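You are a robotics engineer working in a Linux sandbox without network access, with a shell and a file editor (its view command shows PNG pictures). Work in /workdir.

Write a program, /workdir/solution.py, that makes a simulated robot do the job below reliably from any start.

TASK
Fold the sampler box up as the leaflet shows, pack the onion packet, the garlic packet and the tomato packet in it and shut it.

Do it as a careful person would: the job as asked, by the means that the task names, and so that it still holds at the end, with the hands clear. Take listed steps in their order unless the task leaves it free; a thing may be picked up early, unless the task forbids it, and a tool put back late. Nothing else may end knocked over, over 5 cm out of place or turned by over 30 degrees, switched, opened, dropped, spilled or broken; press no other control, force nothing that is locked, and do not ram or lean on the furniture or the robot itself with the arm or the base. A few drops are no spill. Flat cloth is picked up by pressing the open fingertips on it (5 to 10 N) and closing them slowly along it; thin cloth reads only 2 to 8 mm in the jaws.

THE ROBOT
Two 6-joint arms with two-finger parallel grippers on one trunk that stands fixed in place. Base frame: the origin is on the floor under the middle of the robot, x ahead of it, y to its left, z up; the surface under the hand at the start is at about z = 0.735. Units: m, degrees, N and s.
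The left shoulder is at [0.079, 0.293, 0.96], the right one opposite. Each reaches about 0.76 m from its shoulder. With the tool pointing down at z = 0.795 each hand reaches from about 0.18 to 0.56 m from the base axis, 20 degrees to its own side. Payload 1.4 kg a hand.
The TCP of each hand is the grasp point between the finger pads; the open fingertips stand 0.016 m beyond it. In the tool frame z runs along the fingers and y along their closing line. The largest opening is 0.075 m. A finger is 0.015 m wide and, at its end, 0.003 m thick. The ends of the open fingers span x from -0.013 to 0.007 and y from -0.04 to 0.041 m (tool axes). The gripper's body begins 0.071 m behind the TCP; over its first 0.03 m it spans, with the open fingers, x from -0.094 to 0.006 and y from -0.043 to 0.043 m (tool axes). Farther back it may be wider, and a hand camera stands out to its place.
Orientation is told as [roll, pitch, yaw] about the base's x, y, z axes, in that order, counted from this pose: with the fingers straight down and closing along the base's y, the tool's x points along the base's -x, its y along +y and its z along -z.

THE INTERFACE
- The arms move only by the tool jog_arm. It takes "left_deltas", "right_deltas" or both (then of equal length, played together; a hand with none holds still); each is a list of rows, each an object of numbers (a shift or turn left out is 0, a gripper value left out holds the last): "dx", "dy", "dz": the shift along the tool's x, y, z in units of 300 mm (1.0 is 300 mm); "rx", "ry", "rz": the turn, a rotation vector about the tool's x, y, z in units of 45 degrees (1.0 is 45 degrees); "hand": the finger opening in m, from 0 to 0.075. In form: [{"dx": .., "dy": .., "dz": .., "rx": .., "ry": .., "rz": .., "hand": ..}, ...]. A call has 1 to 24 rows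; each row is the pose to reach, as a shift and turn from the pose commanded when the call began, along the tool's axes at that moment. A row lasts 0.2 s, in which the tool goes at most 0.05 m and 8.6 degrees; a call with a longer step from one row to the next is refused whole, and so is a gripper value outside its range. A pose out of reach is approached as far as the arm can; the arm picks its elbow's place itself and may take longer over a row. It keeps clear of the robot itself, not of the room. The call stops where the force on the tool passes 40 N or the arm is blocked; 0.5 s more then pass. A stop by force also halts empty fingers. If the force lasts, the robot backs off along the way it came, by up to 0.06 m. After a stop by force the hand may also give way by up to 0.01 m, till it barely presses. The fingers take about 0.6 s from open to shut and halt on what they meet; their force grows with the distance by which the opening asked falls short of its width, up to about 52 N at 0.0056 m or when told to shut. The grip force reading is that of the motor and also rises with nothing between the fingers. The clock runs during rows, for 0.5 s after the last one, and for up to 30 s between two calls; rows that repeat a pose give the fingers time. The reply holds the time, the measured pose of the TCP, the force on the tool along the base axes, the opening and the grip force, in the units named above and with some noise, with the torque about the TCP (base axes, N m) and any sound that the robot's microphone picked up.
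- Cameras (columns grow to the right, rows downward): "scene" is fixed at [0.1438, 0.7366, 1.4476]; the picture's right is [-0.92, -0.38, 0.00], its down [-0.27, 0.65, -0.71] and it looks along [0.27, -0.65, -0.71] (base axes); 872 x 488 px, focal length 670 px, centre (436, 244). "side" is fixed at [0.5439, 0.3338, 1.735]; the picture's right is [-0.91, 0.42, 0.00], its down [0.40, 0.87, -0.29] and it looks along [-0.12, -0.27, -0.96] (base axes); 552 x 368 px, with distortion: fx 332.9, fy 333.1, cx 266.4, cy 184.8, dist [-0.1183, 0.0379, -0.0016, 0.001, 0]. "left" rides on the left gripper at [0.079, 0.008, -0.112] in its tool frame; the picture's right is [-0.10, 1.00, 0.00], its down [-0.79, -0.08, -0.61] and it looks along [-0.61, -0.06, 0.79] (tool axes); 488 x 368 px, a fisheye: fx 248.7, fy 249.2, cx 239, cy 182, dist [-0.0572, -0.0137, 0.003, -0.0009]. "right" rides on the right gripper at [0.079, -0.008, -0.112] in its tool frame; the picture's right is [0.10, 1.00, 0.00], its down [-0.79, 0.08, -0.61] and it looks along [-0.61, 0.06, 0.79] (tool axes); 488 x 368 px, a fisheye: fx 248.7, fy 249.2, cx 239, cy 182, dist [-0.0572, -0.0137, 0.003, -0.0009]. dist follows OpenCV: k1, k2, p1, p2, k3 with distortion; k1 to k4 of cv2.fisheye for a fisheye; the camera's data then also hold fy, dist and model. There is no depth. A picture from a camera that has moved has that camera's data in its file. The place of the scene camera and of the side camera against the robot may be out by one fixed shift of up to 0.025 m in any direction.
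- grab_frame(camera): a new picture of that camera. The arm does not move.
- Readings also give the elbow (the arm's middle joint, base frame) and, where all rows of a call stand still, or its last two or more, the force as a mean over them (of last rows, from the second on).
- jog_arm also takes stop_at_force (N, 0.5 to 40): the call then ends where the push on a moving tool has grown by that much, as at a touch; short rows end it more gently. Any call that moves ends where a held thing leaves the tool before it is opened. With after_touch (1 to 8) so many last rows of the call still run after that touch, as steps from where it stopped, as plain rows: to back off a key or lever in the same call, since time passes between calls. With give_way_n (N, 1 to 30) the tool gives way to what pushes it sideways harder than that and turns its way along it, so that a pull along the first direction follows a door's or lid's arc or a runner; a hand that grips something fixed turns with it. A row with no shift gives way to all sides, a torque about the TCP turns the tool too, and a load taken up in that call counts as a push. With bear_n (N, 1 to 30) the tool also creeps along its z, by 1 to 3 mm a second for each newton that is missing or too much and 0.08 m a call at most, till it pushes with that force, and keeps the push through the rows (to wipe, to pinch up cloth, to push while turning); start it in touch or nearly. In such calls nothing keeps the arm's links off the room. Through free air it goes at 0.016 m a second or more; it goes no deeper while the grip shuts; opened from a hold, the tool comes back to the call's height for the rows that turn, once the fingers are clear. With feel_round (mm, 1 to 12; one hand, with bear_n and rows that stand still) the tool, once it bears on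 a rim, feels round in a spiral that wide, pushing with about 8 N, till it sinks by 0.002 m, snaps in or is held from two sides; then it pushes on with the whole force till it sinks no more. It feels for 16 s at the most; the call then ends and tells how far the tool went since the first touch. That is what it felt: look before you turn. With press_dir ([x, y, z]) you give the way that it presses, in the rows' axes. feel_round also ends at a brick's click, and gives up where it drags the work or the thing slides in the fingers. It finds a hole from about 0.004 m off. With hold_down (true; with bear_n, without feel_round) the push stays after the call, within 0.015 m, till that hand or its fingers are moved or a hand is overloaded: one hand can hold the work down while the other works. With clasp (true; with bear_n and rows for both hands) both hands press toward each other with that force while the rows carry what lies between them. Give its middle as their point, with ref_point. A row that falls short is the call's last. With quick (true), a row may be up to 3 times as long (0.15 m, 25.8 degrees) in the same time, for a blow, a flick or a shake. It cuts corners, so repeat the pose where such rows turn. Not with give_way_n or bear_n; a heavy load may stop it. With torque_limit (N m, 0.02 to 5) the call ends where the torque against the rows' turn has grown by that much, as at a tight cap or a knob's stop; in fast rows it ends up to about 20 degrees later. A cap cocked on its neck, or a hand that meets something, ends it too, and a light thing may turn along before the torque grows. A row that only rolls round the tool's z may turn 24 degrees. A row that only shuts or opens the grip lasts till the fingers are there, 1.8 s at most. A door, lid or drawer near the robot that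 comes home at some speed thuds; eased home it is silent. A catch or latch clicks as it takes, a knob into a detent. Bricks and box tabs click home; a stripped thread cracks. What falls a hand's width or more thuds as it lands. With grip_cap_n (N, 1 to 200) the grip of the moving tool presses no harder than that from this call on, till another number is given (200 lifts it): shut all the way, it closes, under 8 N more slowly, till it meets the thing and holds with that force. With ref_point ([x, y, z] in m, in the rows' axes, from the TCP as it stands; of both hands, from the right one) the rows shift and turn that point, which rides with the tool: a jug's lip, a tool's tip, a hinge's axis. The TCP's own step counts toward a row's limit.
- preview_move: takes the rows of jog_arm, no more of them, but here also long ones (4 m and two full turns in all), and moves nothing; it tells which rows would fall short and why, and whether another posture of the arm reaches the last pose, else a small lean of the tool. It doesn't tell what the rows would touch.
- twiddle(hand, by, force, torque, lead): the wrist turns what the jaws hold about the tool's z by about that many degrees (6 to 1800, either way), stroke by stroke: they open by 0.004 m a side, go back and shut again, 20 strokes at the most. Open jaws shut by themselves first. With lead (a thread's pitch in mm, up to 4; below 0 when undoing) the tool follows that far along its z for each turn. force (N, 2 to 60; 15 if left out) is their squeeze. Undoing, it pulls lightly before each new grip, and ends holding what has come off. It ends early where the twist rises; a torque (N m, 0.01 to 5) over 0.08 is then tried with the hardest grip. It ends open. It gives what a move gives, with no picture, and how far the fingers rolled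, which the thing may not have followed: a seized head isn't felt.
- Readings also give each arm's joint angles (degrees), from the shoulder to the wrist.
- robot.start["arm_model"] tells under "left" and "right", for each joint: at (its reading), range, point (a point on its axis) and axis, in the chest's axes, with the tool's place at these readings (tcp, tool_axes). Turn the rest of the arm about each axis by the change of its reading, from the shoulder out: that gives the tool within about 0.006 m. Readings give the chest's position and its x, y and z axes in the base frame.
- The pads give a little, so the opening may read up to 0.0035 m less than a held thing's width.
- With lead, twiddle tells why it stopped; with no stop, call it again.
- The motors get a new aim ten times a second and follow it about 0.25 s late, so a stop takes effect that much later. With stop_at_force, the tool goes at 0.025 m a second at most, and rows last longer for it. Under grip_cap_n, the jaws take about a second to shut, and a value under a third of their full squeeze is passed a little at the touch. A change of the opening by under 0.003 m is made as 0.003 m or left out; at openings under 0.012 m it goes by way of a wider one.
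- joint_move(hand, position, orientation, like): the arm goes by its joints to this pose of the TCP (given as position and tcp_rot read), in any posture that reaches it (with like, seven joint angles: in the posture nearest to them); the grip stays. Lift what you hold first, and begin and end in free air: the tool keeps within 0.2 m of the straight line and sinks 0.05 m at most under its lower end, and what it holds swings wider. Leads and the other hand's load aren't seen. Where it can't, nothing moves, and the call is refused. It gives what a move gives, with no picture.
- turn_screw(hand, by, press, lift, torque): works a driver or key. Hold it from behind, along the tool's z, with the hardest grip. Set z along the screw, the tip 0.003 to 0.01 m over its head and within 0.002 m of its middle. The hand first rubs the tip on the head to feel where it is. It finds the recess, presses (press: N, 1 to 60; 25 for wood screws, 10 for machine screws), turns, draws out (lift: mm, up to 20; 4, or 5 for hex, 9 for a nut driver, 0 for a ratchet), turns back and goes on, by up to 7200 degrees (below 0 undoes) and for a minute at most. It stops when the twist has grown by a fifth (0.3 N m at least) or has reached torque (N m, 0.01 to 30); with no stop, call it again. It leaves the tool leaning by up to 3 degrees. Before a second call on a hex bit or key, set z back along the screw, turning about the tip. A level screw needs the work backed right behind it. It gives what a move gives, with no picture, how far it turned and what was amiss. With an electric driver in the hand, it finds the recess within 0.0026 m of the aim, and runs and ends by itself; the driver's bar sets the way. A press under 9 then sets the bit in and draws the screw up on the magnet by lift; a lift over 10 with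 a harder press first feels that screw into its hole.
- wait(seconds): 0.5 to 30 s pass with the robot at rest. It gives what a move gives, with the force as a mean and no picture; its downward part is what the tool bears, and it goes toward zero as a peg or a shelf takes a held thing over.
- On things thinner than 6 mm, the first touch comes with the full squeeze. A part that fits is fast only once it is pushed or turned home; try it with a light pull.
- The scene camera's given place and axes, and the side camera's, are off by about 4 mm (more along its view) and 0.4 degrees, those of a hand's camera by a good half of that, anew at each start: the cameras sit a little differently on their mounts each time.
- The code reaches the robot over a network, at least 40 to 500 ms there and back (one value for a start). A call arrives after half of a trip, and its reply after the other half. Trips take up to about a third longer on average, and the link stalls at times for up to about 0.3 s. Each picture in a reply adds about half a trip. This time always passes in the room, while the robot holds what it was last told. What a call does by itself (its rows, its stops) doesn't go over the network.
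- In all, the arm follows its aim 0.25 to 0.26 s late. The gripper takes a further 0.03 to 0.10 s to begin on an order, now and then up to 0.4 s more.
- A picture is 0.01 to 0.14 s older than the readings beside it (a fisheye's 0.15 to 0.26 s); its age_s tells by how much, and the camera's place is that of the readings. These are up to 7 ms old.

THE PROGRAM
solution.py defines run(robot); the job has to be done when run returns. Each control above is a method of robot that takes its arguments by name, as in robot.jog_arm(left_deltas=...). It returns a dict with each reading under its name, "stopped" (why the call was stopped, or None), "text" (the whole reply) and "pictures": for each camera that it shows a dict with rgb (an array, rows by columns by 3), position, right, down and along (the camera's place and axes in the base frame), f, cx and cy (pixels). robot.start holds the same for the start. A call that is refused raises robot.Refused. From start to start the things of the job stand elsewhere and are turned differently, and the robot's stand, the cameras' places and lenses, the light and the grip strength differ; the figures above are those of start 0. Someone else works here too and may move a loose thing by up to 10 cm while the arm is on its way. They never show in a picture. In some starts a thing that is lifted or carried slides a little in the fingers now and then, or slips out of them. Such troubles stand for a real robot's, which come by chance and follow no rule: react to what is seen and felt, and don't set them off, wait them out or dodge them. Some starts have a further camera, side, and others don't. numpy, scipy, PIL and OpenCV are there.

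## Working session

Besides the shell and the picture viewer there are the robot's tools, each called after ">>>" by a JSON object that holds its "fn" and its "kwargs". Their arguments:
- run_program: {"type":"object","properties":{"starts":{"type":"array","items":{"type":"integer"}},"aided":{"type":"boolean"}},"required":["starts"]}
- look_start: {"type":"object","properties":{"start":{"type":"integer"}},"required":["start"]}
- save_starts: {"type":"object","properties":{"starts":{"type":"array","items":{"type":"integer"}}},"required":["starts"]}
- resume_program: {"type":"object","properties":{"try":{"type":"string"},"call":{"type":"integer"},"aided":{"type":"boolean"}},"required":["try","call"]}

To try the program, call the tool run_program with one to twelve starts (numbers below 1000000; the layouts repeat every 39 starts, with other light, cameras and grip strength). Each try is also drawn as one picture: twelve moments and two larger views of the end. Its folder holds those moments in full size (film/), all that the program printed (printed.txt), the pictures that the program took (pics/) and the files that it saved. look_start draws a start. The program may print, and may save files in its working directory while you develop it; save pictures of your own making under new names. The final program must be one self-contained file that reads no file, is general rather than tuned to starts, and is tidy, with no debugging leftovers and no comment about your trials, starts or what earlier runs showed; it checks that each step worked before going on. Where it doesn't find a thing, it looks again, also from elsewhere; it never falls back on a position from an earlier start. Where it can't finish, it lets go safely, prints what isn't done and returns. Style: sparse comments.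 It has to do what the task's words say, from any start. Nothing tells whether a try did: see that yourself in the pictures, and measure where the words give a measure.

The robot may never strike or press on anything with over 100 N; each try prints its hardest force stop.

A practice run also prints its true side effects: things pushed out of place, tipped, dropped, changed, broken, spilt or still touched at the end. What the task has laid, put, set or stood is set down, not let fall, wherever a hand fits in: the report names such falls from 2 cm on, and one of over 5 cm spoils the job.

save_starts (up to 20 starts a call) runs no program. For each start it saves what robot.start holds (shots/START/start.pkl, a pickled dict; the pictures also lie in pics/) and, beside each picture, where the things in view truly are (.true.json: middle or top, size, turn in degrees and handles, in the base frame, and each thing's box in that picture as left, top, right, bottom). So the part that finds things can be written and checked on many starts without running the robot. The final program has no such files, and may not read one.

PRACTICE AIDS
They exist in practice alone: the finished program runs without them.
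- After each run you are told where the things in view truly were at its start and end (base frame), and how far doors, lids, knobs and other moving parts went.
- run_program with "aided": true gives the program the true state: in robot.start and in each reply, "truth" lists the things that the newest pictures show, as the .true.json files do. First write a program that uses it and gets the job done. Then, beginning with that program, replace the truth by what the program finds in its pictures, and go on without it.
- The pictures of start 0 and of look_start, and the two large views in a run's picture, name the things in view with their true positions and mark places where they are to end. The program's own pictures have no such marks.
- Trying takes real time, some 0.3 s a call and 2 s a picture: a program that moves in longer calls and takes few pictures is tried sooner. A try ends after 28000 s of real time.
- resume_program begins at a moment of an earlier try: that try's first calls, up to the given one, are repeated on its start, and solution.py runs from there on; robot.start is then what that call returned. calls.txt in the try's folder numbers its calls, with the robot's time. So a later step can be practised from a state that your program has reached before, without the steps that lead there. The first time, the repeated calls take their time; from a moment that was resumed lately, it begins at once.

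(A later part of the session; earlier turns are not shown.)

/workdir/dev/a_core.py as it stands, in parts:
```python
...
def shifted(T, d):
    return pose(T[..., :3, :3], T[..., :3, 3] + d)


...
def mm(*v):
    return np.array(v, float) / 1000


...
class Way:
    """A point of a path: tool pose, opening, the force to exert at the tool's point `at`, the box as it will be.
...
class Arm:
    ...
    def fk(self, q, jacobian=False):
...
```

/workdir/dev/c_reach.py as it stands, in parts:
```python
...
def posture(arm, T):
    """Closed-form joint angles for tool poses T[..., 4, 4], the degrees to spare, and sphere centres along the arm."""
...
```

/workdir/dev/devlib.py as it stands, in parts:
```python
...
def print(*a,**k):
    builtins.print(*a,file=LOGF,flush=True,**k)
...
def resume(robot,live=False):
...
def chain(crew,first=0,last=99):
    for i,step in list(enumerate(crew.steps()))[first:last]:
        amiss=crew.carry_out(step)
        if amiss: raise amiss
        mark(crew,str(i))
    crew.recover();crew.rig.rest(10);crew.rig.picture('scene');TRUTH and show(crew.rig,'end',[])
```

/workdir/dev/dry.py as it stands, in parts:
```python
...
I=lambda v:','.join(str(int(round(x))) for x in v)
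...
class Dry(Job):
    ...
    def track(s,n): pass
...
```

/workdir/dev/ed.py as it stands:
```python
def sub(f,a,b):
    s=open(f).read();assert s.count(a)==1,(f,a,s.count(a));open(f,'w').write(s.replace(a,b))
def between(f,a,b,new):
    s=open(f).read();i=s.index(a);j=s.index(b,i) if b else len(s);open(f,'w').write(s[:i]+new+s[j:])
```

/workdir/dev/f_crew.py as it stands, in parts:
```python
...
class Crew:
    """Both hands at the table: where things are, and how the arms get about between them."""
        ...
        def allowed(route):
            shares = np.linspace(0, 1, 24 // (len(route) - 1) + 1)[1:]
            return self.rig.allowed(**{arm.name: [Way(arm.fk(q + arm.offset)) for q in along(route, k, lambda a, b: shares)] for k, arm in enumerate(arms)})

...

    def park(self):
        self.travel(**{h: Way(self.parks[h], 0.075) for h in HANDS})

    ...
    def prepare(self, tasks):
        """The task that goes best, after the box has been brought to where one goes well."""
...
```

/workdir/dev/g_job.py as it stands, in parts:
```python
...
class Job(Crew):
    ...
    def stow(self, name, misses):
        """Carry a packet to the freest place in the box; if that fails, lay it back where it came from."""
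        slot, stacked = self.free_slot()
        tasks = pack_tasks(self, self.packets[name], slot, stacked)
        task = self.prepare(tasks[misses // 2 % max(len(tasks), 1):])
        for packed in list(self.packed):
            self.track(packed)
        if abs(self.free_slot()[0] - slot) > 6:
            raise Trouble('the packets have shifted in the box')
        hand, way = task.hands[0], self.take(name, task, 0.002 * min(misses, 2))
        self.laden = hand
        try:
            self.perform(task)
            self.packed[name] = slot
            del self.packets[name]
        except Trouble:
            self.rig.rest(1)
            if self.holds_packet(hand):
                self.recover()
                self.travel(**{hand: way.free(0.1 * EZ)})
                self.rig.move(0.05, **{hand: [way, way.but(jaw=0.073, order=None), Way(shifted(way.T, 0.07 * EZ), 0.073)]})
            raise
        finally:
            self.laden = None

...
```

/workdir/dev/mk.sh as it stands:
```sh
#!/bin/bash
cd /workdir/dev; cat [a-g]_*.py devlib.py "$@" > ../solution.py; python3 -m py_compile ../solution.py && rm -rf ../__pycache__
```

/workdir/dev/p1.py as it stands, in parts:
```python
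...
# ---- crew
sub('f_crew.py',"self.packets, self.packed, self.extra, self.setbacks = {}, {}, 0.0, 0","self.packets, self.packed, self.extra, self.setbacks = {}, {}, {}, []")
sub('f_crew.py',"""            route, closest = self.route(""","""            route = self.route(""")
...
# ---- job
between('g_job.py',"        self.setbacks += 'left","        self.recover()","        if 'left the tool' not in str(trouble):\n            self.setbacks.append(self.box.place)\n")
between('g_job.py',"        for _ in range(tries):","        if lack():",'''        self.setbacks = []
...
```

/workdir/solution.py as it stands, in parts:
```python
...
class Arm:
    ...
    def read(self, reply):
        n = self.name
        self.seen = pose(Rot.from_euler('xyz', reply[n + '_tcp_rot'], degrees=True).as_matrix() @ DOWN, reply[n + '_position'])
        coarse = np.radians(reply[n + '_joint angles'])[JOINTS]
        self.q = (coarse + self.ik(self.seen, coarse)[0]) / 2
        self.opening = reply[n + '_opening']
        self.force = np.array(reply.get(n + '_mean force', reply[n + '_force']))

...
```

View /workdir/runs/095_start184/film.png

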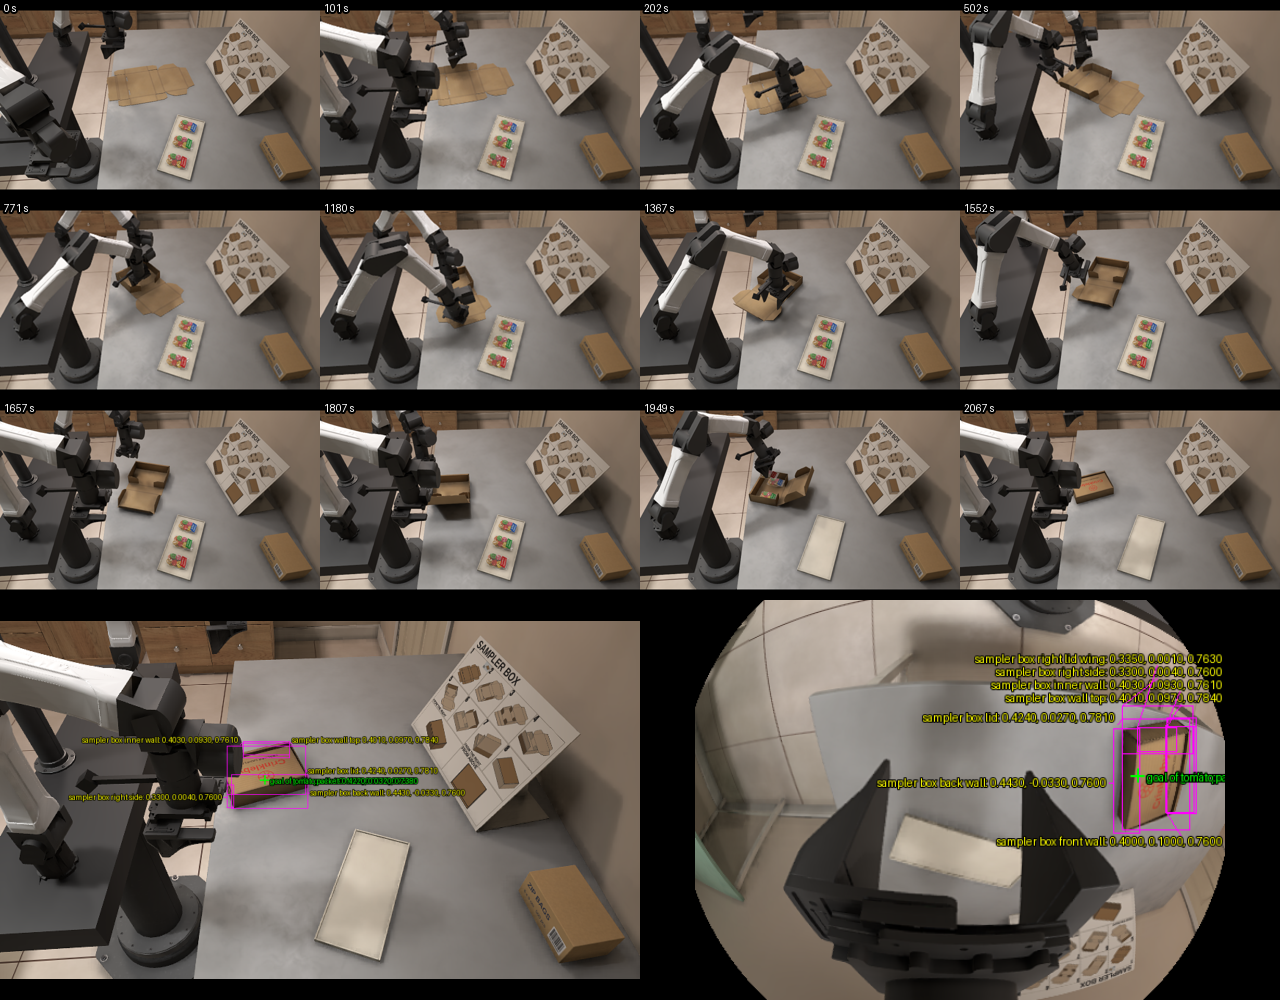

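```bash
cd /workdir/dev; sed -n '/^mark 6/,/^mark 7/p' ../runs/092_start57/log.txt | cut -c1-230; cat c_reach.py
```

```text
mark 6 t 1293.2
  seen onion 32,-205,5 true 41,-196,5 -141 0
> floor right z -14,24,-96 x -3,-97,-24 hold None err 9,-1,0 t 1323.1 cpu 0.3
  =  | off:  | 339,73,-1 err 8,-1,0 tilt 0 cpu 0.8
  seen onion -52,5,1 true -53,4,2 -1 0
  seen garlic -36,-257,5 true -24,-255,5 -138 0
  seen onion -52,3,1 true -53,4,2 -1 0
> floor right z 14,24,-96 x 3,-97,-24 hold None err 7,-3,0 t 1371.6 cpu 0.3
  =  | off:  | 339,73,-1 err 7,-1,0 tilt 0 cpu 0.8
  seen garlic 62,13,1 true 55,12,2 2 0
  seen tomato -100,-314,5 true -89,-315,5 -135 0
  seen onion -50,5,1 true -53,4,2 -1 0
  seen garlic 60,9,1 true 55,12,2 2 0
! right hand : row 4 (row 4: the arm would meet the robot's body; short by 0.01 m and 0.0 degrees) LS89 RS91? LB90 RB92? LF90? RF90? F89 T88 I91 B42 LW88 RW94 P62 t 1408.6
  =  | off:  | 339,73,-1 err 6,0,0 tilt 0 cpu 0.8
  seen tomato -98,-315,5 true -89,-315,5 -135 0
  seen onion -50,3,1 true -53,4,2 -1 0
  seen garlic 60,9,1 true 55,12,2 2 0
! right hand : row 4 (row 4: the arm would meet the robot's body; short by 0.011 m and 0.0 degrees) LS89 RS91? LB90 RB92? LF90? RF90? F89 T88 I91 B42 LW88 RW94 P62 t 1441.8
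  =  | off:  | 339,73,-1 err 7,0,0 tilt 0 cpu 0.8
  seen tomato -99,-315,5 true -89,-315,5 -135 0
> left side left z 1,0,-100 x 0,100,0 hold None err 14,-4,0 t 1478.3 cpu 0.3
  =  | off:  | 345,78,-71 err 9,2,0 tilt 0 cpu 0.7
  slid True 345,80,-72 -> 354,80,-71
  seen onion -52,7,1 true -53,5,2 -1 0
  seen garlic 57,19,1 true 53,16,2 -3 0
! right hand : row 3 (row 3: the arm would meet the robot's body; short by 0.006 m and 0.0 degrees) LS89 RS91 LB90 RB92 LF90? RF90? F89 T88 I91 B40? LW88 RW94? P62 t 1518.2
  =  | off:  | 345,78,-71 err 6,0,0 tilt 0 cpu 0.7
  seen tomato 265,-207,5 true 268,-198,5 -65 0
  seen onion -52,9,1 true -53,5,2 -1 0
  seen garlic 57,19,1 true 53,16,2 -3 0
! right hand : row 4 (row 4: the arm would meet the robot's body; short by 0.009 m and 0.0 degrees) LS89 RS91 LB90 RB92 LF90? RF90? F89 T88 I91 B40? LW88 RW94? P62 t 1550.3
  =  | off:  | 345,78,-71 err 6,0,0 tilt 0 cpu 0.7
  seen tomato 266,-207,5 true 268,-198,5 -65 0
> left side right z 1,42,-91 x 0,-91,-42 hold None err 8,-4,0 t 1585.4 cpu 0.3
  =  | off:  | 339,166,-54 err 8,0,0 tilt 0 cpu 0.8
  slid True 345,170,-54 -> 347,166,-54
  seen onion -53,6,1 true -54,4,2 -1 0
  seen garlic 55,15,1 true 53,16,2 -4 0
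! left hand : row 22 (row 22: the arm would meet the other arm; short by 0.017 m and 2.0 degrees) LS89? RS91 LB90? RB92 LF90? RF90? F89 T88 I91 B40? LW88? RW94? P62? t 1619.2
  =  | off:  | 339,166,-54 err 8,0,0 tilt 0 cpu 0.7
  seen tomato 270,-324,5 true 273,-315,5 -82 0
  seen onion -51,7,1 true -54,4,2 -1 0
  seen garlic 56,16,1 true 53,16,2 -4 0
! no clear way for the arms LS89? RS91 LB90? RB92 LF90? RF90? F89 T88 I91 B40? LW88? RW94? P62? t 1660.6
> floor left z 0,47,-88 x 0,-88,-47 hold None err 13,6,0 t 1673.5 cpu 2.5
  =  | off:  | 339,166,-54 err 8,3,0 tilt 0 cpu 0.6
  seen tomato 5,-3,1 true 2,-1,2 5 0
mark 7 t 1692.2


# ---------------------------------------------------------------- reach and clearance

WRIST, HEEL = mm(-43.7, 0, -166.5), mm(-83, 0, -82)
BODY = np.array([(-18, 22, -88, 28), (-18, -22, -88, 28), (-70, 22, -88, 30), (-70, -22, -88, 30), (-44, 0, -118, 36),
                 (-44, 0, -160, 38), (8, 0, -128, 16), (34, 0, -126, 15), (58, 0, -124, 15), (85, 0, -122, 23)]) / 1000
FINGER = np.array([(0, 2, 8, 9), (-8, 3, -9, 16), (-19, 7, -33, 24), (-16, 12, -58, 24), (-58, 12, -56, 27)]) / 1000
HAND = np.vstack([BODY, FINGER, FINGER * [1, -1, 1, 1]])
ARM_RADII = np.array([45, 45, 50, 42, 42, 42, 47, 45, 44]) / 1000
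STAND_FRONT, STAND_TOP = 0.162, 0.9


@lru_cache(maxsize=256)
def skin(jaw, finger=0):
    """Points on one finger (1 or -1, by its side in y) or on both, in tool axes."""
    z = np.r_[16:-14:-2.0, -14:-67:-4.0]
    back, thick = np.interp(z, [-60, -42, 16], [-94, -55, -6]), np.interp(z, [-65, -15, 16], [25, 8, 3])
    return np.vstack([np.c_[7 + (back - 7) * u, s * (500 * jaw + thick * v), z]
                      for s in ([finger] if finger else [-1, 1]) for u, v in ((0, 0), (0, 1), (0.5, 1), (1, 1), (1, 0))]) / 1000


def balls(T, jaw):
    """The hand at poses T[..., 4, 4] as spheres (x, y, z, radius)."""
    spread = np.multiply.outer(jaw, np.outer([0] * 10 + [0.5] * 5 + [-0.5] * 5, EY))
    centres = carry(T, HAND[:, :3] + spread)
    return np.concatenate([centres, np.broadcast_to(HAND[:, 3:], centres.shape[:-1] + (1,))], -1)


def posture(arm, T):
    """Closed-form joint angles for tool poses T[..., 4, 4], the degrees to spare, and sphere centres along the arm."""
    side = 1 if arm.name == 'right' else -1
    X, Z, W = T[..., :3, 0], T[..., :3, 2], T[..., :3, 3] + T[..., :3, :3] @ WRIST
    foot = np.array([*arm.points[0, :2], arm.points[1, 2]])
    azimuth = np.arctan2(W[..., 1] - foot[1], W[..., 0] - foot[0])
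    u = np.stack([np.cos(azimuth), np.sin(azimuth), 0 * azimuth], -1)

    def towards(angle):
        return u * np.sin(angle)[..., None] + EZ * np.cos(angle)[..., None]
    pitch = np.arctan2((Z * u).sum(-1), Z[..., 2]) % (2 * np.pi)
    swing = np.arccos(np.clip(side * (Z * np.cross(EZ, u)).sum(-1), -1, 1))
    n = towards(pitch - np.pi / 2)
    roll = side * np.arctan2(-(np.cross(n, X) * Z).sum(-1), -(n * X).sum(-1))
    S, K = foot + 0.02 * u, W - 0.0739 * towards(pitch)
    r, h = ((K - S) * u).sum(-1), (K - S)[..., 2]
    a, b = 0.264, 0.2522
    cos = (r * r + h * h - a * a - b * b) / (2 * a * b)
    bend = np.arccos(np.clip(cos, -1, 1))
    lift = np.arctan2(r, h) - np.arctan2(b * np.sin(bend), a + b * np.cos(bend))
    elbow = bend + np.radians(13.76)
    q = np.stack([side * azimuth, lift, elbow, pitch - lift - elbow, swing, roll], -1)
    spare = np.degrees(np.minimum(q - arm.limits[:, 0], arm.limits[:, 1] - q).min(-1))
    spare = np.minimum(spare, np.degrees(bend) - 22 - 100 * np.maximum(cos - 1, 0))
    spare = np.minimum(spare, 68 - np.abs(np.degrees(swing) - 90))
    E = S + a * towards(lift)
    chain = [S + (E - S) * k / 3 for k in (1, 2, 3)] + [E + (K - E) * k / 4 for k in (1, 2, 3, 4)] + [W, W + 0.05 * n]
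    return q, spare, np.stack(chain, -2)


def limb(arm, T, jaw):
    """Degrees to spare, and spheres that cover the arm and its hand, for poses T[..., 4, 4]."""
    _, spare, chain = posture(arm, T)
    links = np.concatenate([chain, np.broadcast_to(ARM_RADII[:, None], chain.shape[:-1] + (1,))], -1)
    spheres = np.concatenate([links, balls(T, jaw)], -2)
    stand = (np.maximum(spheres[..., 0] - STAND_FRONT, spheres[..., 2] - STAND_TOP) - spheres[..., 3])[..., 6:].min(-1)
    return np.minimum(spare, 4 + 800 * stand), spheres


def exerting(arm, T, wrench, jaw):
    """What it costs an arm to exert wrenches at poses T[..., 4, 4], and its spheres as they stand and as commanded."""
    q, (spare, spheres) = posture(arm, T)[0], limb(arm, T, jaw)
    yielding, share = arm.bearable(q, wrench)
    left, asked = limb(arm, arm.fk(q + yielding), jaw)
    cramped = np.maximum(0.3 - np.linalg.norm(T[..., :2, 3] - arm.points[0, :2], axis=-1), 0) * np.linalg.norm(wrench, axis=-1) / 2
    cost = np.maximum(1 - spare / 25, 0) ** 2 + 2 * (1 - share) + cramped ** 2
    return np.where((spare > 4) & (left > 3), cost, np.inf), np.stack([spheres, asked], -3)


def apart(A, B):
    """Least distance between two sets of spheres."""
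    a, b = A[..., :3], B[..., :3]
    square = (a * a).sum(-1)[..., :, None] + (b * b).sum(-1)[..., None, :] - 2 * a @ np.swapaxes(b, -1, -2)
    return (np.sqrt(np.maximum(square, 0)) - A[..., :, None, 3] - B[..., None, :, 3]).min((-1, -2))


def off_card(box, P, radii=0, skip=()):
    """Least distance of points P[..., n, 3] from the box's panels."""
    best = np.full(P.shape[:-2], 1.0)
    for name in NAMES:
        if name not in skip:
            F = box.frames[name]
            local = (P - F[:3, 3]) @ F[:3, :3]
            d = np.hypot(np.maximum(PANELS[name].outside(local), 0), local[..., 2]) - HALF - radii
            best = np.minimum(best, d.min(-1))
    return best


def hand_off_card(box, T, jaw, skip=(), touch=()):
    """Clearance of a hand from the card. The fingers may meet the panels in `touch`, nothing counts against `skip`."""
    fingers = off_card(box, carry(T, skin(jaw)), 0.001, (*skip, *touch))
    return np.minimum(fingers, off_card(box, carry(T, BODY[:, :3]), BODY[:, 3], skip))


def arm_off_card(box, T, jaw, spheres):
    return np.minimum(hand_off_card(box, T, jaw), off_card(box, spheres[..., 4:9, :3], spheres[..., 4:9, 3]))
```

```bash
cd /workdir/dev; python3 - <<'EOF'
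from ed import *
sub('f_crew.py',"""    def park(self):
""","""    def may_visit(self, hand, poses):
        \"\"\"Whether the robot would take a hand straight to the first of some poses and on through the others.\"\"\"
        arm = self.arms[hand]
        before = arm.fk(np.linspace(arm.q_goal + arm.offset, posture(arm, poses[0])[0], 8)[1:-1])
        return self.rig.allowed(**{hand: [Way(T) for T in (*before, *poses)]})

    def park(self):
""")
sub('g_job.py',"""        task = self.prepare(tasks[misses // 2""","""        tasks = [task for task in tasks if misses < 6 and self.may_visit(task.hands[0], shifted(task.fetching[::-1], mm(-4, 0, -4)))] or tasks
        task = self.prepare(tasks[misses // 2""")
EOF
python3 tl.py ../runs/092_start57 1380 1400 | cut -c1-120; cat dry.py | head -60
```

```text
1381.0 339,73,736 -1 0 | l -44,256,225 j75.0 g0 e-1,0,1 F3,0,1 | r 62,7,95 j56.5 g0 e3,2,-1 F0,0,-3
1385.3 339,73,736 -1 0 | l -42,36,217 j75.0 g0 e-1,2,0 F-5,5,-3 | r -122,-176,219 j75.0 g0 e1,0,2 F4,3,2
1390.5 339,73,736 -1 0 | l -6,8,159 j75.0 g0 e3,-4,4 F-2,2,2 | r -31,-407,222 j75.0 g0 e1,-3,-2 F-5,1,-2
1394.8 339,73,736 -1 0 | l -42,256,225 j75.0 g0 e1,0,1 F5,-1,2 | r -112,-325,161 j75.0 g0 e1,-2,1 F4,0,3
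1399.1 339,73,736 -1 0 | l -7,9,156 j75.0 g0 e2,-2,0 F-7,6,0 | r -33,-406,223 j75.0 g0 e-1,-3,-1 F-4,1,-2
from lays import *
I=lambda v:','.join(str(int(round(x))) for x in v)
SH=lambda n:''.join(w[0] for w in n.split()).upper()
_init=Task.__init__
def _i2(s,touch,*a,**k): _init(s,touch,*a,**k);s.touch=touch
Task.__init__=_i2
class Fake:
    def __init__(s,i): s.start=start(i%39)
class Dry(Job):
    def recover(s): print('!',sys.exc_info()[1],end=' ')
    def holds_packet(s,h): return False
    done=False
    def measure(s,spans):
        if s.done: s.box=s.box.bent({'back wall':88,'lid':92})
    def seek(s,n): return s.packets[n]
    def take(s,n,t,d): return None
    def track(s,n): pass
    def mind_packets(s): pass
    def travel(s,**k): pass
    def perform(s,task):
        o=task.options(s,s.box.place,4)
        if not o: print('X',SH(task.name),end=' ');raise Trouble('none')
        c,hand,i,hold=o[0];n=task.name;a=s.box.angles;legs=task.strokes[i];slide=task.touch in (['left side','right side'],['floor','front wall','back wall','lid'])
        if slide: print('~' if len(task.touch)==2 else 'drag',end='');return hand
        c>.85 and print('%s%s%.1f'%(SH(n),hand[0],c),end=' ')
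        top=max(w.box.angles.get(n,0) for l in legs for w in l)
        if 'ear' in n: ch={n:.62*(top-12)}
        elif n in('left side','right side') or 'wing' in n: ch={n:25 if a[n]<4 else 52 if a[n]<40 else 72 if a[n]<60 else 88}
        elif n=='lid flap': ch={n:30 if a[n]<4 else 60}
        elif task.touch==['inner wall','wall top','front wall']: 
            if max(w.box.angles['front wall'] for l in legs for w in l)>80: s.rig.clicks=1;ch={'front wall':89}
            else: ch={'wall top':20 if a['wall top']<4 else 62}
        elif task.touch==FRONT+['floor']: ch={'front wall':89}
        elif task.touch==['inner wall','wall top']: ch={'front wall':40,'wall top':35}
        elif 'wing' in task.touch[-1]: ch={}
        elif n=='lid': ch={'back wall':43}
        elif n=='xx': pass
        else: ch={}
        if task.touch==['left lid wing','right lid wing']: ch={'back wall':25}
        s.box=s.box.bent(ch);s.done=task.touch==['lid','lid flap','back wall'];return hand
    def slide(s,t):
        r=Job.slide(s,t)
        if r: print('(%s)'%I(s.box.place*[100,100,1]),end=' ')
        return r
if __name__=='__main__':
  D=layouts()
  for k in map(int,sys.argv[1:]):
    j=Dry(Fake(k));j.rig.rest=lambda s:0;j.box,j.packets,j.table=D[k];box=j.box;t0=time.time()
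    print('#',k,I(box.place*[100,100,1]),'edge %.2f:'%j.table.edge,end=' ')
    try:
        for f in j.steps()[1:]: f()
    except Trouble as e: print('FAIL',e,end=' ')
    print('%.0fs'%(time.time()-t0),flush=True)
```

```bash
cd /workdir/dev; python3 - <<'EOF'
from ed import *
sub('g_job.py',"""        tasks = [task for task in tasks if misses < 6 and self.may_visit(task.hands[0], shifted(task.fetching[::-1], mm(-4, 0, -4)))] or tasks
""","""        if misses < 6:
            tasks = [task for task in tasks if self.may_visit(task.hands[0], shifted(task.fetching[::-1], mm(-4, 0, -4)))] or tasks
""")
sub('dry.py',"72 if a[n]<60 else 88}","72 if a[n]<60 else 92}")
sub('dry.py',"    def track(s,n): pass","    def may_visit(s,*a): return True\n    def track(s,n): pass")
EOF
python3 thaw.py 092_start57 1293.2
cat > x4.py <<'EOF'
_may=Crew.may_visit
def may(crew,hand,poses):
    r=_may(crew,hand,poses);print('  may',hand,I(poses[-1][:3,3]*1e3),I(poses[-1][:3,2]*100),r);return r
Crew.may_visit=may
def main(robot):
    chain(resume(robot),7)
EOF
./mk.sh x4.py st.py
```

```text
092_start57 call ['879'] t 1293.2
```

>>> {"fn": "resume_program", "kwargs": {"try": "092_start57", "call": 879, "aided": true}}

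```text
start 57: the program ran to its end; ended at 1531 s after 181 calls; force stops 1, the hardest at 40 N; side effects: none; picture: runs/096_start57/film.png
truly, at the start (base frame, m): sampler box middle [0.332, 0.177, 0.736], turned -108.0 degrees; onion packet middle [0.377, -0.124, 0.751], turned -142.0 degrees; sampler box inside top [0.334, 0.177, 0.738], turned -108.0 degrees; garlic packet middle [0.311, -0.182, 0.751], turned -139.0 degrees; tomato packet middle [0.245, -0.24, 0.751], turned -136.0 degrees; sampler box right side middle [0.295, 0.063, 0.736], turned to 0.0 degrees (shut 90.0, open 0.0); sampler box front wall middle [0.244, 0.206, 0.736], turned to -0.0 degrees (shut 90.0, open 0.0); sampler box right front ear middle [0.205, 0.093, 0.736], turned to -0.0 degrees (shut 90.0, open 0.0); sampler box back wall middle [0.42, 0.149, 0.736], turned to -0.0 degrees (shut 90.0, open 0.0); sampler box right back ear middle [0.383, 0.035, 0.736], turned to 0.0 degrees (shut 90.0, open 0.0); sampler box wall top middle [0.218, 0.215, 0.736], turned to -0.0 degrees (shut 90.0, open 0.0); packet tray middle [0.311, -0.182, 0.74], turned 131.0 degrees; sampler box inner wall middle [0.193, 0.223, 0.736], turned to 0.0 degrees (shut 90.0, open 0.0); sampler box left side middle [0.369, 0.292, 0.736], turned to 0.0 degrees (shut 90.0, open 0.0); sampler box left front ear middle [0.279, 0.321, 0.736], turned to -0.0 degrees (shut 90.0, open 0.0); sampler box lid middle [0.504, 0.122, 0.736], turned to -0.0 degrees (shut 90.0, open 0.0)
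truly, at the end (base frame, m): sampler box middle [0.348, 0.068, 0.736], turned 32.0 degrees; onion packet middle [0.299, 0.043, 0.748], turned 32.0 degrees; sampler box inside top [0.348, 0.069, 0.738], turned 32.0 degrees; garlic packet middle [0.394, 0.111, 0.748], turned 33.0 degrees; tomato packet middle [0.348, 0.085, 0.748], turned -148.0 degrees; packet tray middle [0.311, -0.182, 0.74], turned 131.0 degrees; sampler box right back ear middle [0.372, 0.161, 0.76], turned to 89.4 degrees (shut 90.0, open 0.0); sampler box back wall middle [0.311, 0.127, 0.76], turned to 87.5 degrees (shut 90.0, open 0.0); sampler box right lid wing middle [0.423, 0.12, 0.763], turned to 93.0 degrees (shut 90.0, open 0.0); sampler box lid middle [0.345, 0.074, 0.781], turned to 95.1 degrees (shut 90.0, open 0.0); sampler box left back ear middle [0.254, 0.086, 0.76], turned to 89.5 degrees (shut 90.0, open 0.0); sampler box right side middle [0.43, 0.119, 0.76], turned to 90.5 degrees (shut 90.0, open 0.0); sampler box left front ear middle [0.327, -0.024, 0.76], turned to 89.6 degrees (shut 90.0, open 0.0); sampler box left lid wing middle [0.268, 0.022, 0.763], turned to 88.2 degrees (shut 90.0, open 0.0); sampler box left side middle [0.267, 0.016, 0.76], turned to 89.7 degrees (shut 90.0, open 0.0); sampler box wall top middle [0.384, 0.012, 0.784], turned to 88.1 degrees (shut 90.0, open 0.0)
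truly, parts that move: sampler box right side turns from 90 (shut) to 0 (open) degrees: 0 at the start, 0 to 140.1 on the way, 90.5 at the end; sampler box front wall turns from 90 (shut) to 0 (open) degrees: -0 at the start, -0.1 to 92.3 on the way, 89.4 at the end; sampler box right front ear turns from 90 (shut) to 0 (open) degrees: -0 at the start, -8 to 124.4 on the way, 89.6 at the end; sampler box back wall turns from 90 (shut) to 0 (open) degrees: -0 at the start, -2.8 to 90.6 on the way, 87.5 at the end; sampler box right back ear turns from 90 (shut) to 0 (open) degrees: 0 at the start, -8.3 to 167.8 on the way, 89.4 at the end; sampler box wall top turns from 90 (shut) to 0 (open) degrees: -0 at the start, -0 to 89.8 on the way, 88.1 at the end; sampler box inner wall turns from 90 (shut) to 0 (open) degrees: 0 at the start, -0.1 to 125.7 on the way, 91 at the end; sampler box left side turns from 90 (shut) to 0 (open) degrees: 0 at the start, 0 to 139.7 on the way, 89.7 at the end
```

```bash
cd /workdir/dev; cut -c1-170 ../runs/096_start57/log.txt | grep -v "^  seen"
```

```text
mark r t 1293.2
  may right 370,-130,756 0,0,-100 True
  may right 370,-130,756 0,0,-100 True
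  may right 368,-127,757 14,-20,-97 True
  may right 372,-133,757 -14,20,-97 True
  may left 366,-124,757 28,-38,-88 False
  may left 364,-122,757 38,-52,-77 False
  may left 363,-120,756 44,-60,-67 False
  may left 366,-127,759 22,-17,-96 False
> floor right z -14,24,-96 x -3,-97,-24 hold None err 9,-1,0 t 1318.5 cpu 0.2
  =  | off:  | 339,73,-1 err 8,0,0 tilt 0 cpu 0.5
  may right 304,-182,756 0,0,-100 True
  may right 304,-182,756 0,0,-100 True
  may right 302,-179,757 15,-19,-97 True
  may right 306,-185,757 -11,22,-97 True
  may left 299,-176,757 29,-37,-88 False
  may left 298,-174,757 40,-51,-77 False
  may left 299,-171,756 33,-67,-67 False
  may left 302,-178,759 15,-23,-96 False
> floor right z 14,24,-96 x 3,-97,-24 hold None err 6,-4,0 t 1366.6 cpu 0.2
  =  | off:  | 339,73,-1 err 7,-1,0 tilt 0 cpu 0.4
  may right 239,-243,757 -17,17,-97 True
  may right 236,-240,756 0,0,-100 True
  may right 236,-236,759 1,-28,-96 False
  may left 233,-233,757 16,-44,-88 False
  may right 233,-233,757 16,-44,-88 False
  may left 234,-230,759 12,-64,-76 False
  may left 233,-228,758 17,-73,-66 False
> left side left z 7,0,-100 x 0,100,0 hold None err 12,-2,0 t 1396.5 cpu 0.3
  =  | off:  | 346,70,31 err 8,4,0 tilt 0 cpu 0.5
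  slid True 345,80,36 -> 354,74,31
  share 0.65 2 350,74,31 346,70,31
> floor right z 1,24,-97 x 0,97,24 hold None err 4,4,0 t 1441.3 cpu 0.2
  =  | off:  | 346,70,31 err 6,4,0 tilt 0 cpu 0.4
mark 7 t 1461.5
> lid left z -23,-33,-91 x -97,8,21 hold 3,-79,31 err 4,1,0 t 1467.8 cpu 0.4
  = B93/88 L84/95 P70/84 | off:  | 348,68,32 err 6,2,0 tilt 0 cpu 5.4
mark 8 t 1506.0
  = LW76/88 RW102/93 | off: L84/95 P70/84 | 348,68,32 err 11,3,0 tilt 0 cpu 1.7
mark 9 t 1513.9
! None LS90 RS90? LB90 RB89 LF90? RF90? F89 T88 I91 B88 L95 LW88 RW93 P84 t 1513.9
end LS90 RS90 LB90 RB89 LF90 RF90? F89? T88 I91? B88 L95 LW88 RW93 P84? | 348,68,736,32,0
```

```bash
cd /workdir/dev && ls && cat [a-g]_*.py > ../solution.py && python3 unused.py; wc -l ../solution.py; python3 -c "import ast;ast.parse(open('/workdir/solution.py').read())"; diff ../final_093.py ../solution.py
```

```text
__pycache__
a_core.py
b_box.py
c_reach.py
c_table.py
conv.py
d1.txt
d2.txt
d_moves.py
devlib.py
dry.py
e_plan.py
ed.py
ev.py
ev2.py
ev3.py
ev4.py
ev5.py
f_crew.py
g_job.py
last.sh
lay.py
lays.pkl
lays.py
lg.sh
m0.py
mk.sh
mont.py
mt.py
off.py
off2.py
old
p1.py
pk.py
s11_a.py
s11_back.py
s11_bears.py
s11_click.py
s11_ears.py
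s11_flap.py
s11_inner.py
s11_lift.py
s11_pack.py
s11_roll.py
s11_sides.py
s11_survey.py
s11_wings.py
s4_sides.py
s4_survey.py
sh.py
sm.py
st.py
sv.pkl
sv.py
t10.py
t11.py
t12.py
t13.py
t14.py
t15.py
t16.py
t17.py
t18.py
t19.py
t20.py
t21.py
t22.py
t23.py
t24.py
t25.py
t26.py
t27.py
t28.py
t29.py
t30.py
t31.py
t32.py
t33.py
t34.py
t35.py
t36.py
t37.py
t38.py
t39.py
t40.py
t41.py
t42.py
t43.py
t44.py
t45.py
t46.py
t5.py
t7.py
t8.py
t9.py
thaw.py
tl.py
tt.py
tv.py
unused.py
x1.py
x2.py
x3.py
x4.py
x5.py
x6.py
x7.py
x8.py
x9.py
x_roll.py
unused arg closed rig 1162
unused arg clicked arm 1165
longest [153, 153, 154, 154, 154, 155, 155, 156, 157, 157]
['            self.logs = logs = np.log(cv2.GaussianBlur(self.rgb.astype(np.float32), (0, 0), 0.7) + 4)', 'def packet_print(name, yaw, cell, flipped):', '        _, score, _, (j, i) = cv2.minMaxLoc(cv2.matchTemplate(inks, packet_print(name, yaw, cell, flipped), cv2.TM_CCORR))', "            print('Stopped: %s. Not done: %s.' % (amiss, ', '.join(left.__name__.replace('_', ' ') for left in steps[n:])))", "    print('The box is folded, packed and shut.')"]
2158 ../solution.py
1469,1470c1469,1470
< def click_task(box):
<     return Task(FRONT, [((lean / 40) ** 2 + (side / 40) ** 2 + abs(x) / 300, press(box.home, leaning(np.eye(4), yaw, lean, side), mm(x, -64.5, 50), 25))
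---
> def click_task(box, y):
>     return Task(FRONT, [((lean / 40) ** 2 + (side / 40) ** 2 + abs(x) / 300, press(box.home, leaning(np.eye(4), yaw, lean, side), mm(x, y, 50), 25))
1519c1519
<         boxes = [Box(G @ Box.lying(*place).T, {**box.angles, name: max(86, box.angles[name])}) for place in route]
---
>         boxes = [Box(G @ Box.lying(*place).T, {**box.angles, name: 86}) for place in route]
1682a1683,1688
>     def may_visit(self, hand, poses):
>         """Whether the robot would take a hand straight to the first of some poses and on through the others."""
>         arm = self.arms[hand]
>         before = arm.fk(np.linspace(arm.q_goal + arm.offset, posture(arm, poses[0])[0], 8)[1:-1])
>         return self.rig.allowed(**{hand: [Way(T) for T in (*before, *poses)]})
> 
2014,2016c2020,2022
<         for _ in range(4):
<             self.attempt([click_task(self.box)], lambda name: {})
<             if self.rig.clicks:
---
>         for n, y in enumerate((-64.5, -61, -64.5, -67, -61)):
>             self.attempt([click_task(self.box, y)], lambda name: {})
>             if self.rig.clicks and n > len(self.setbacks):
2029c2035
<         self.bend({**dict.fromkeys(WINGS, 85), 'lid flap': 50}, lambda name: nip_task(self.box, name, top(name)), self.upward, 18)
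---
>         self.bend({**dict.fromkeys(WINGS, 90), 'lid flap': 50}, lambda name: nip_task(self.box, name, top(name)), self.upward, 18)
2070a2077,2078
>         if misses < 6:
>             tasks = [task for task in tasks if self.may_visit(task.hands[0], shifted(task.fetching[::-1], mm(-4, 0, -4)))] or tasks
2119a2128,2133
>     def check_wings(self):
>         self.measure(dict.fromkeys(WINGS, (-25, 100)))
>         for name in WINGS:
>             if self.box.angles[name] < 45:
>                 raise Trouble('the %s has not gone into the box' % name)
> 
2121c2135,2136
<         return [self.survey, self.fold_sides, self.fold_ears, self.lock_front, self.tuck_back_ears, self.fold_lid_edges, self.raise_back, self.pack, self.shut]
---
>         return [self.survey, self.fold_sides, self.fold_ears, self.lock_front, self.tuck_back_ears, self.fold_lid_edges, self.raise_back,
>                 self.pack, self.shut, self.check_wings]
```

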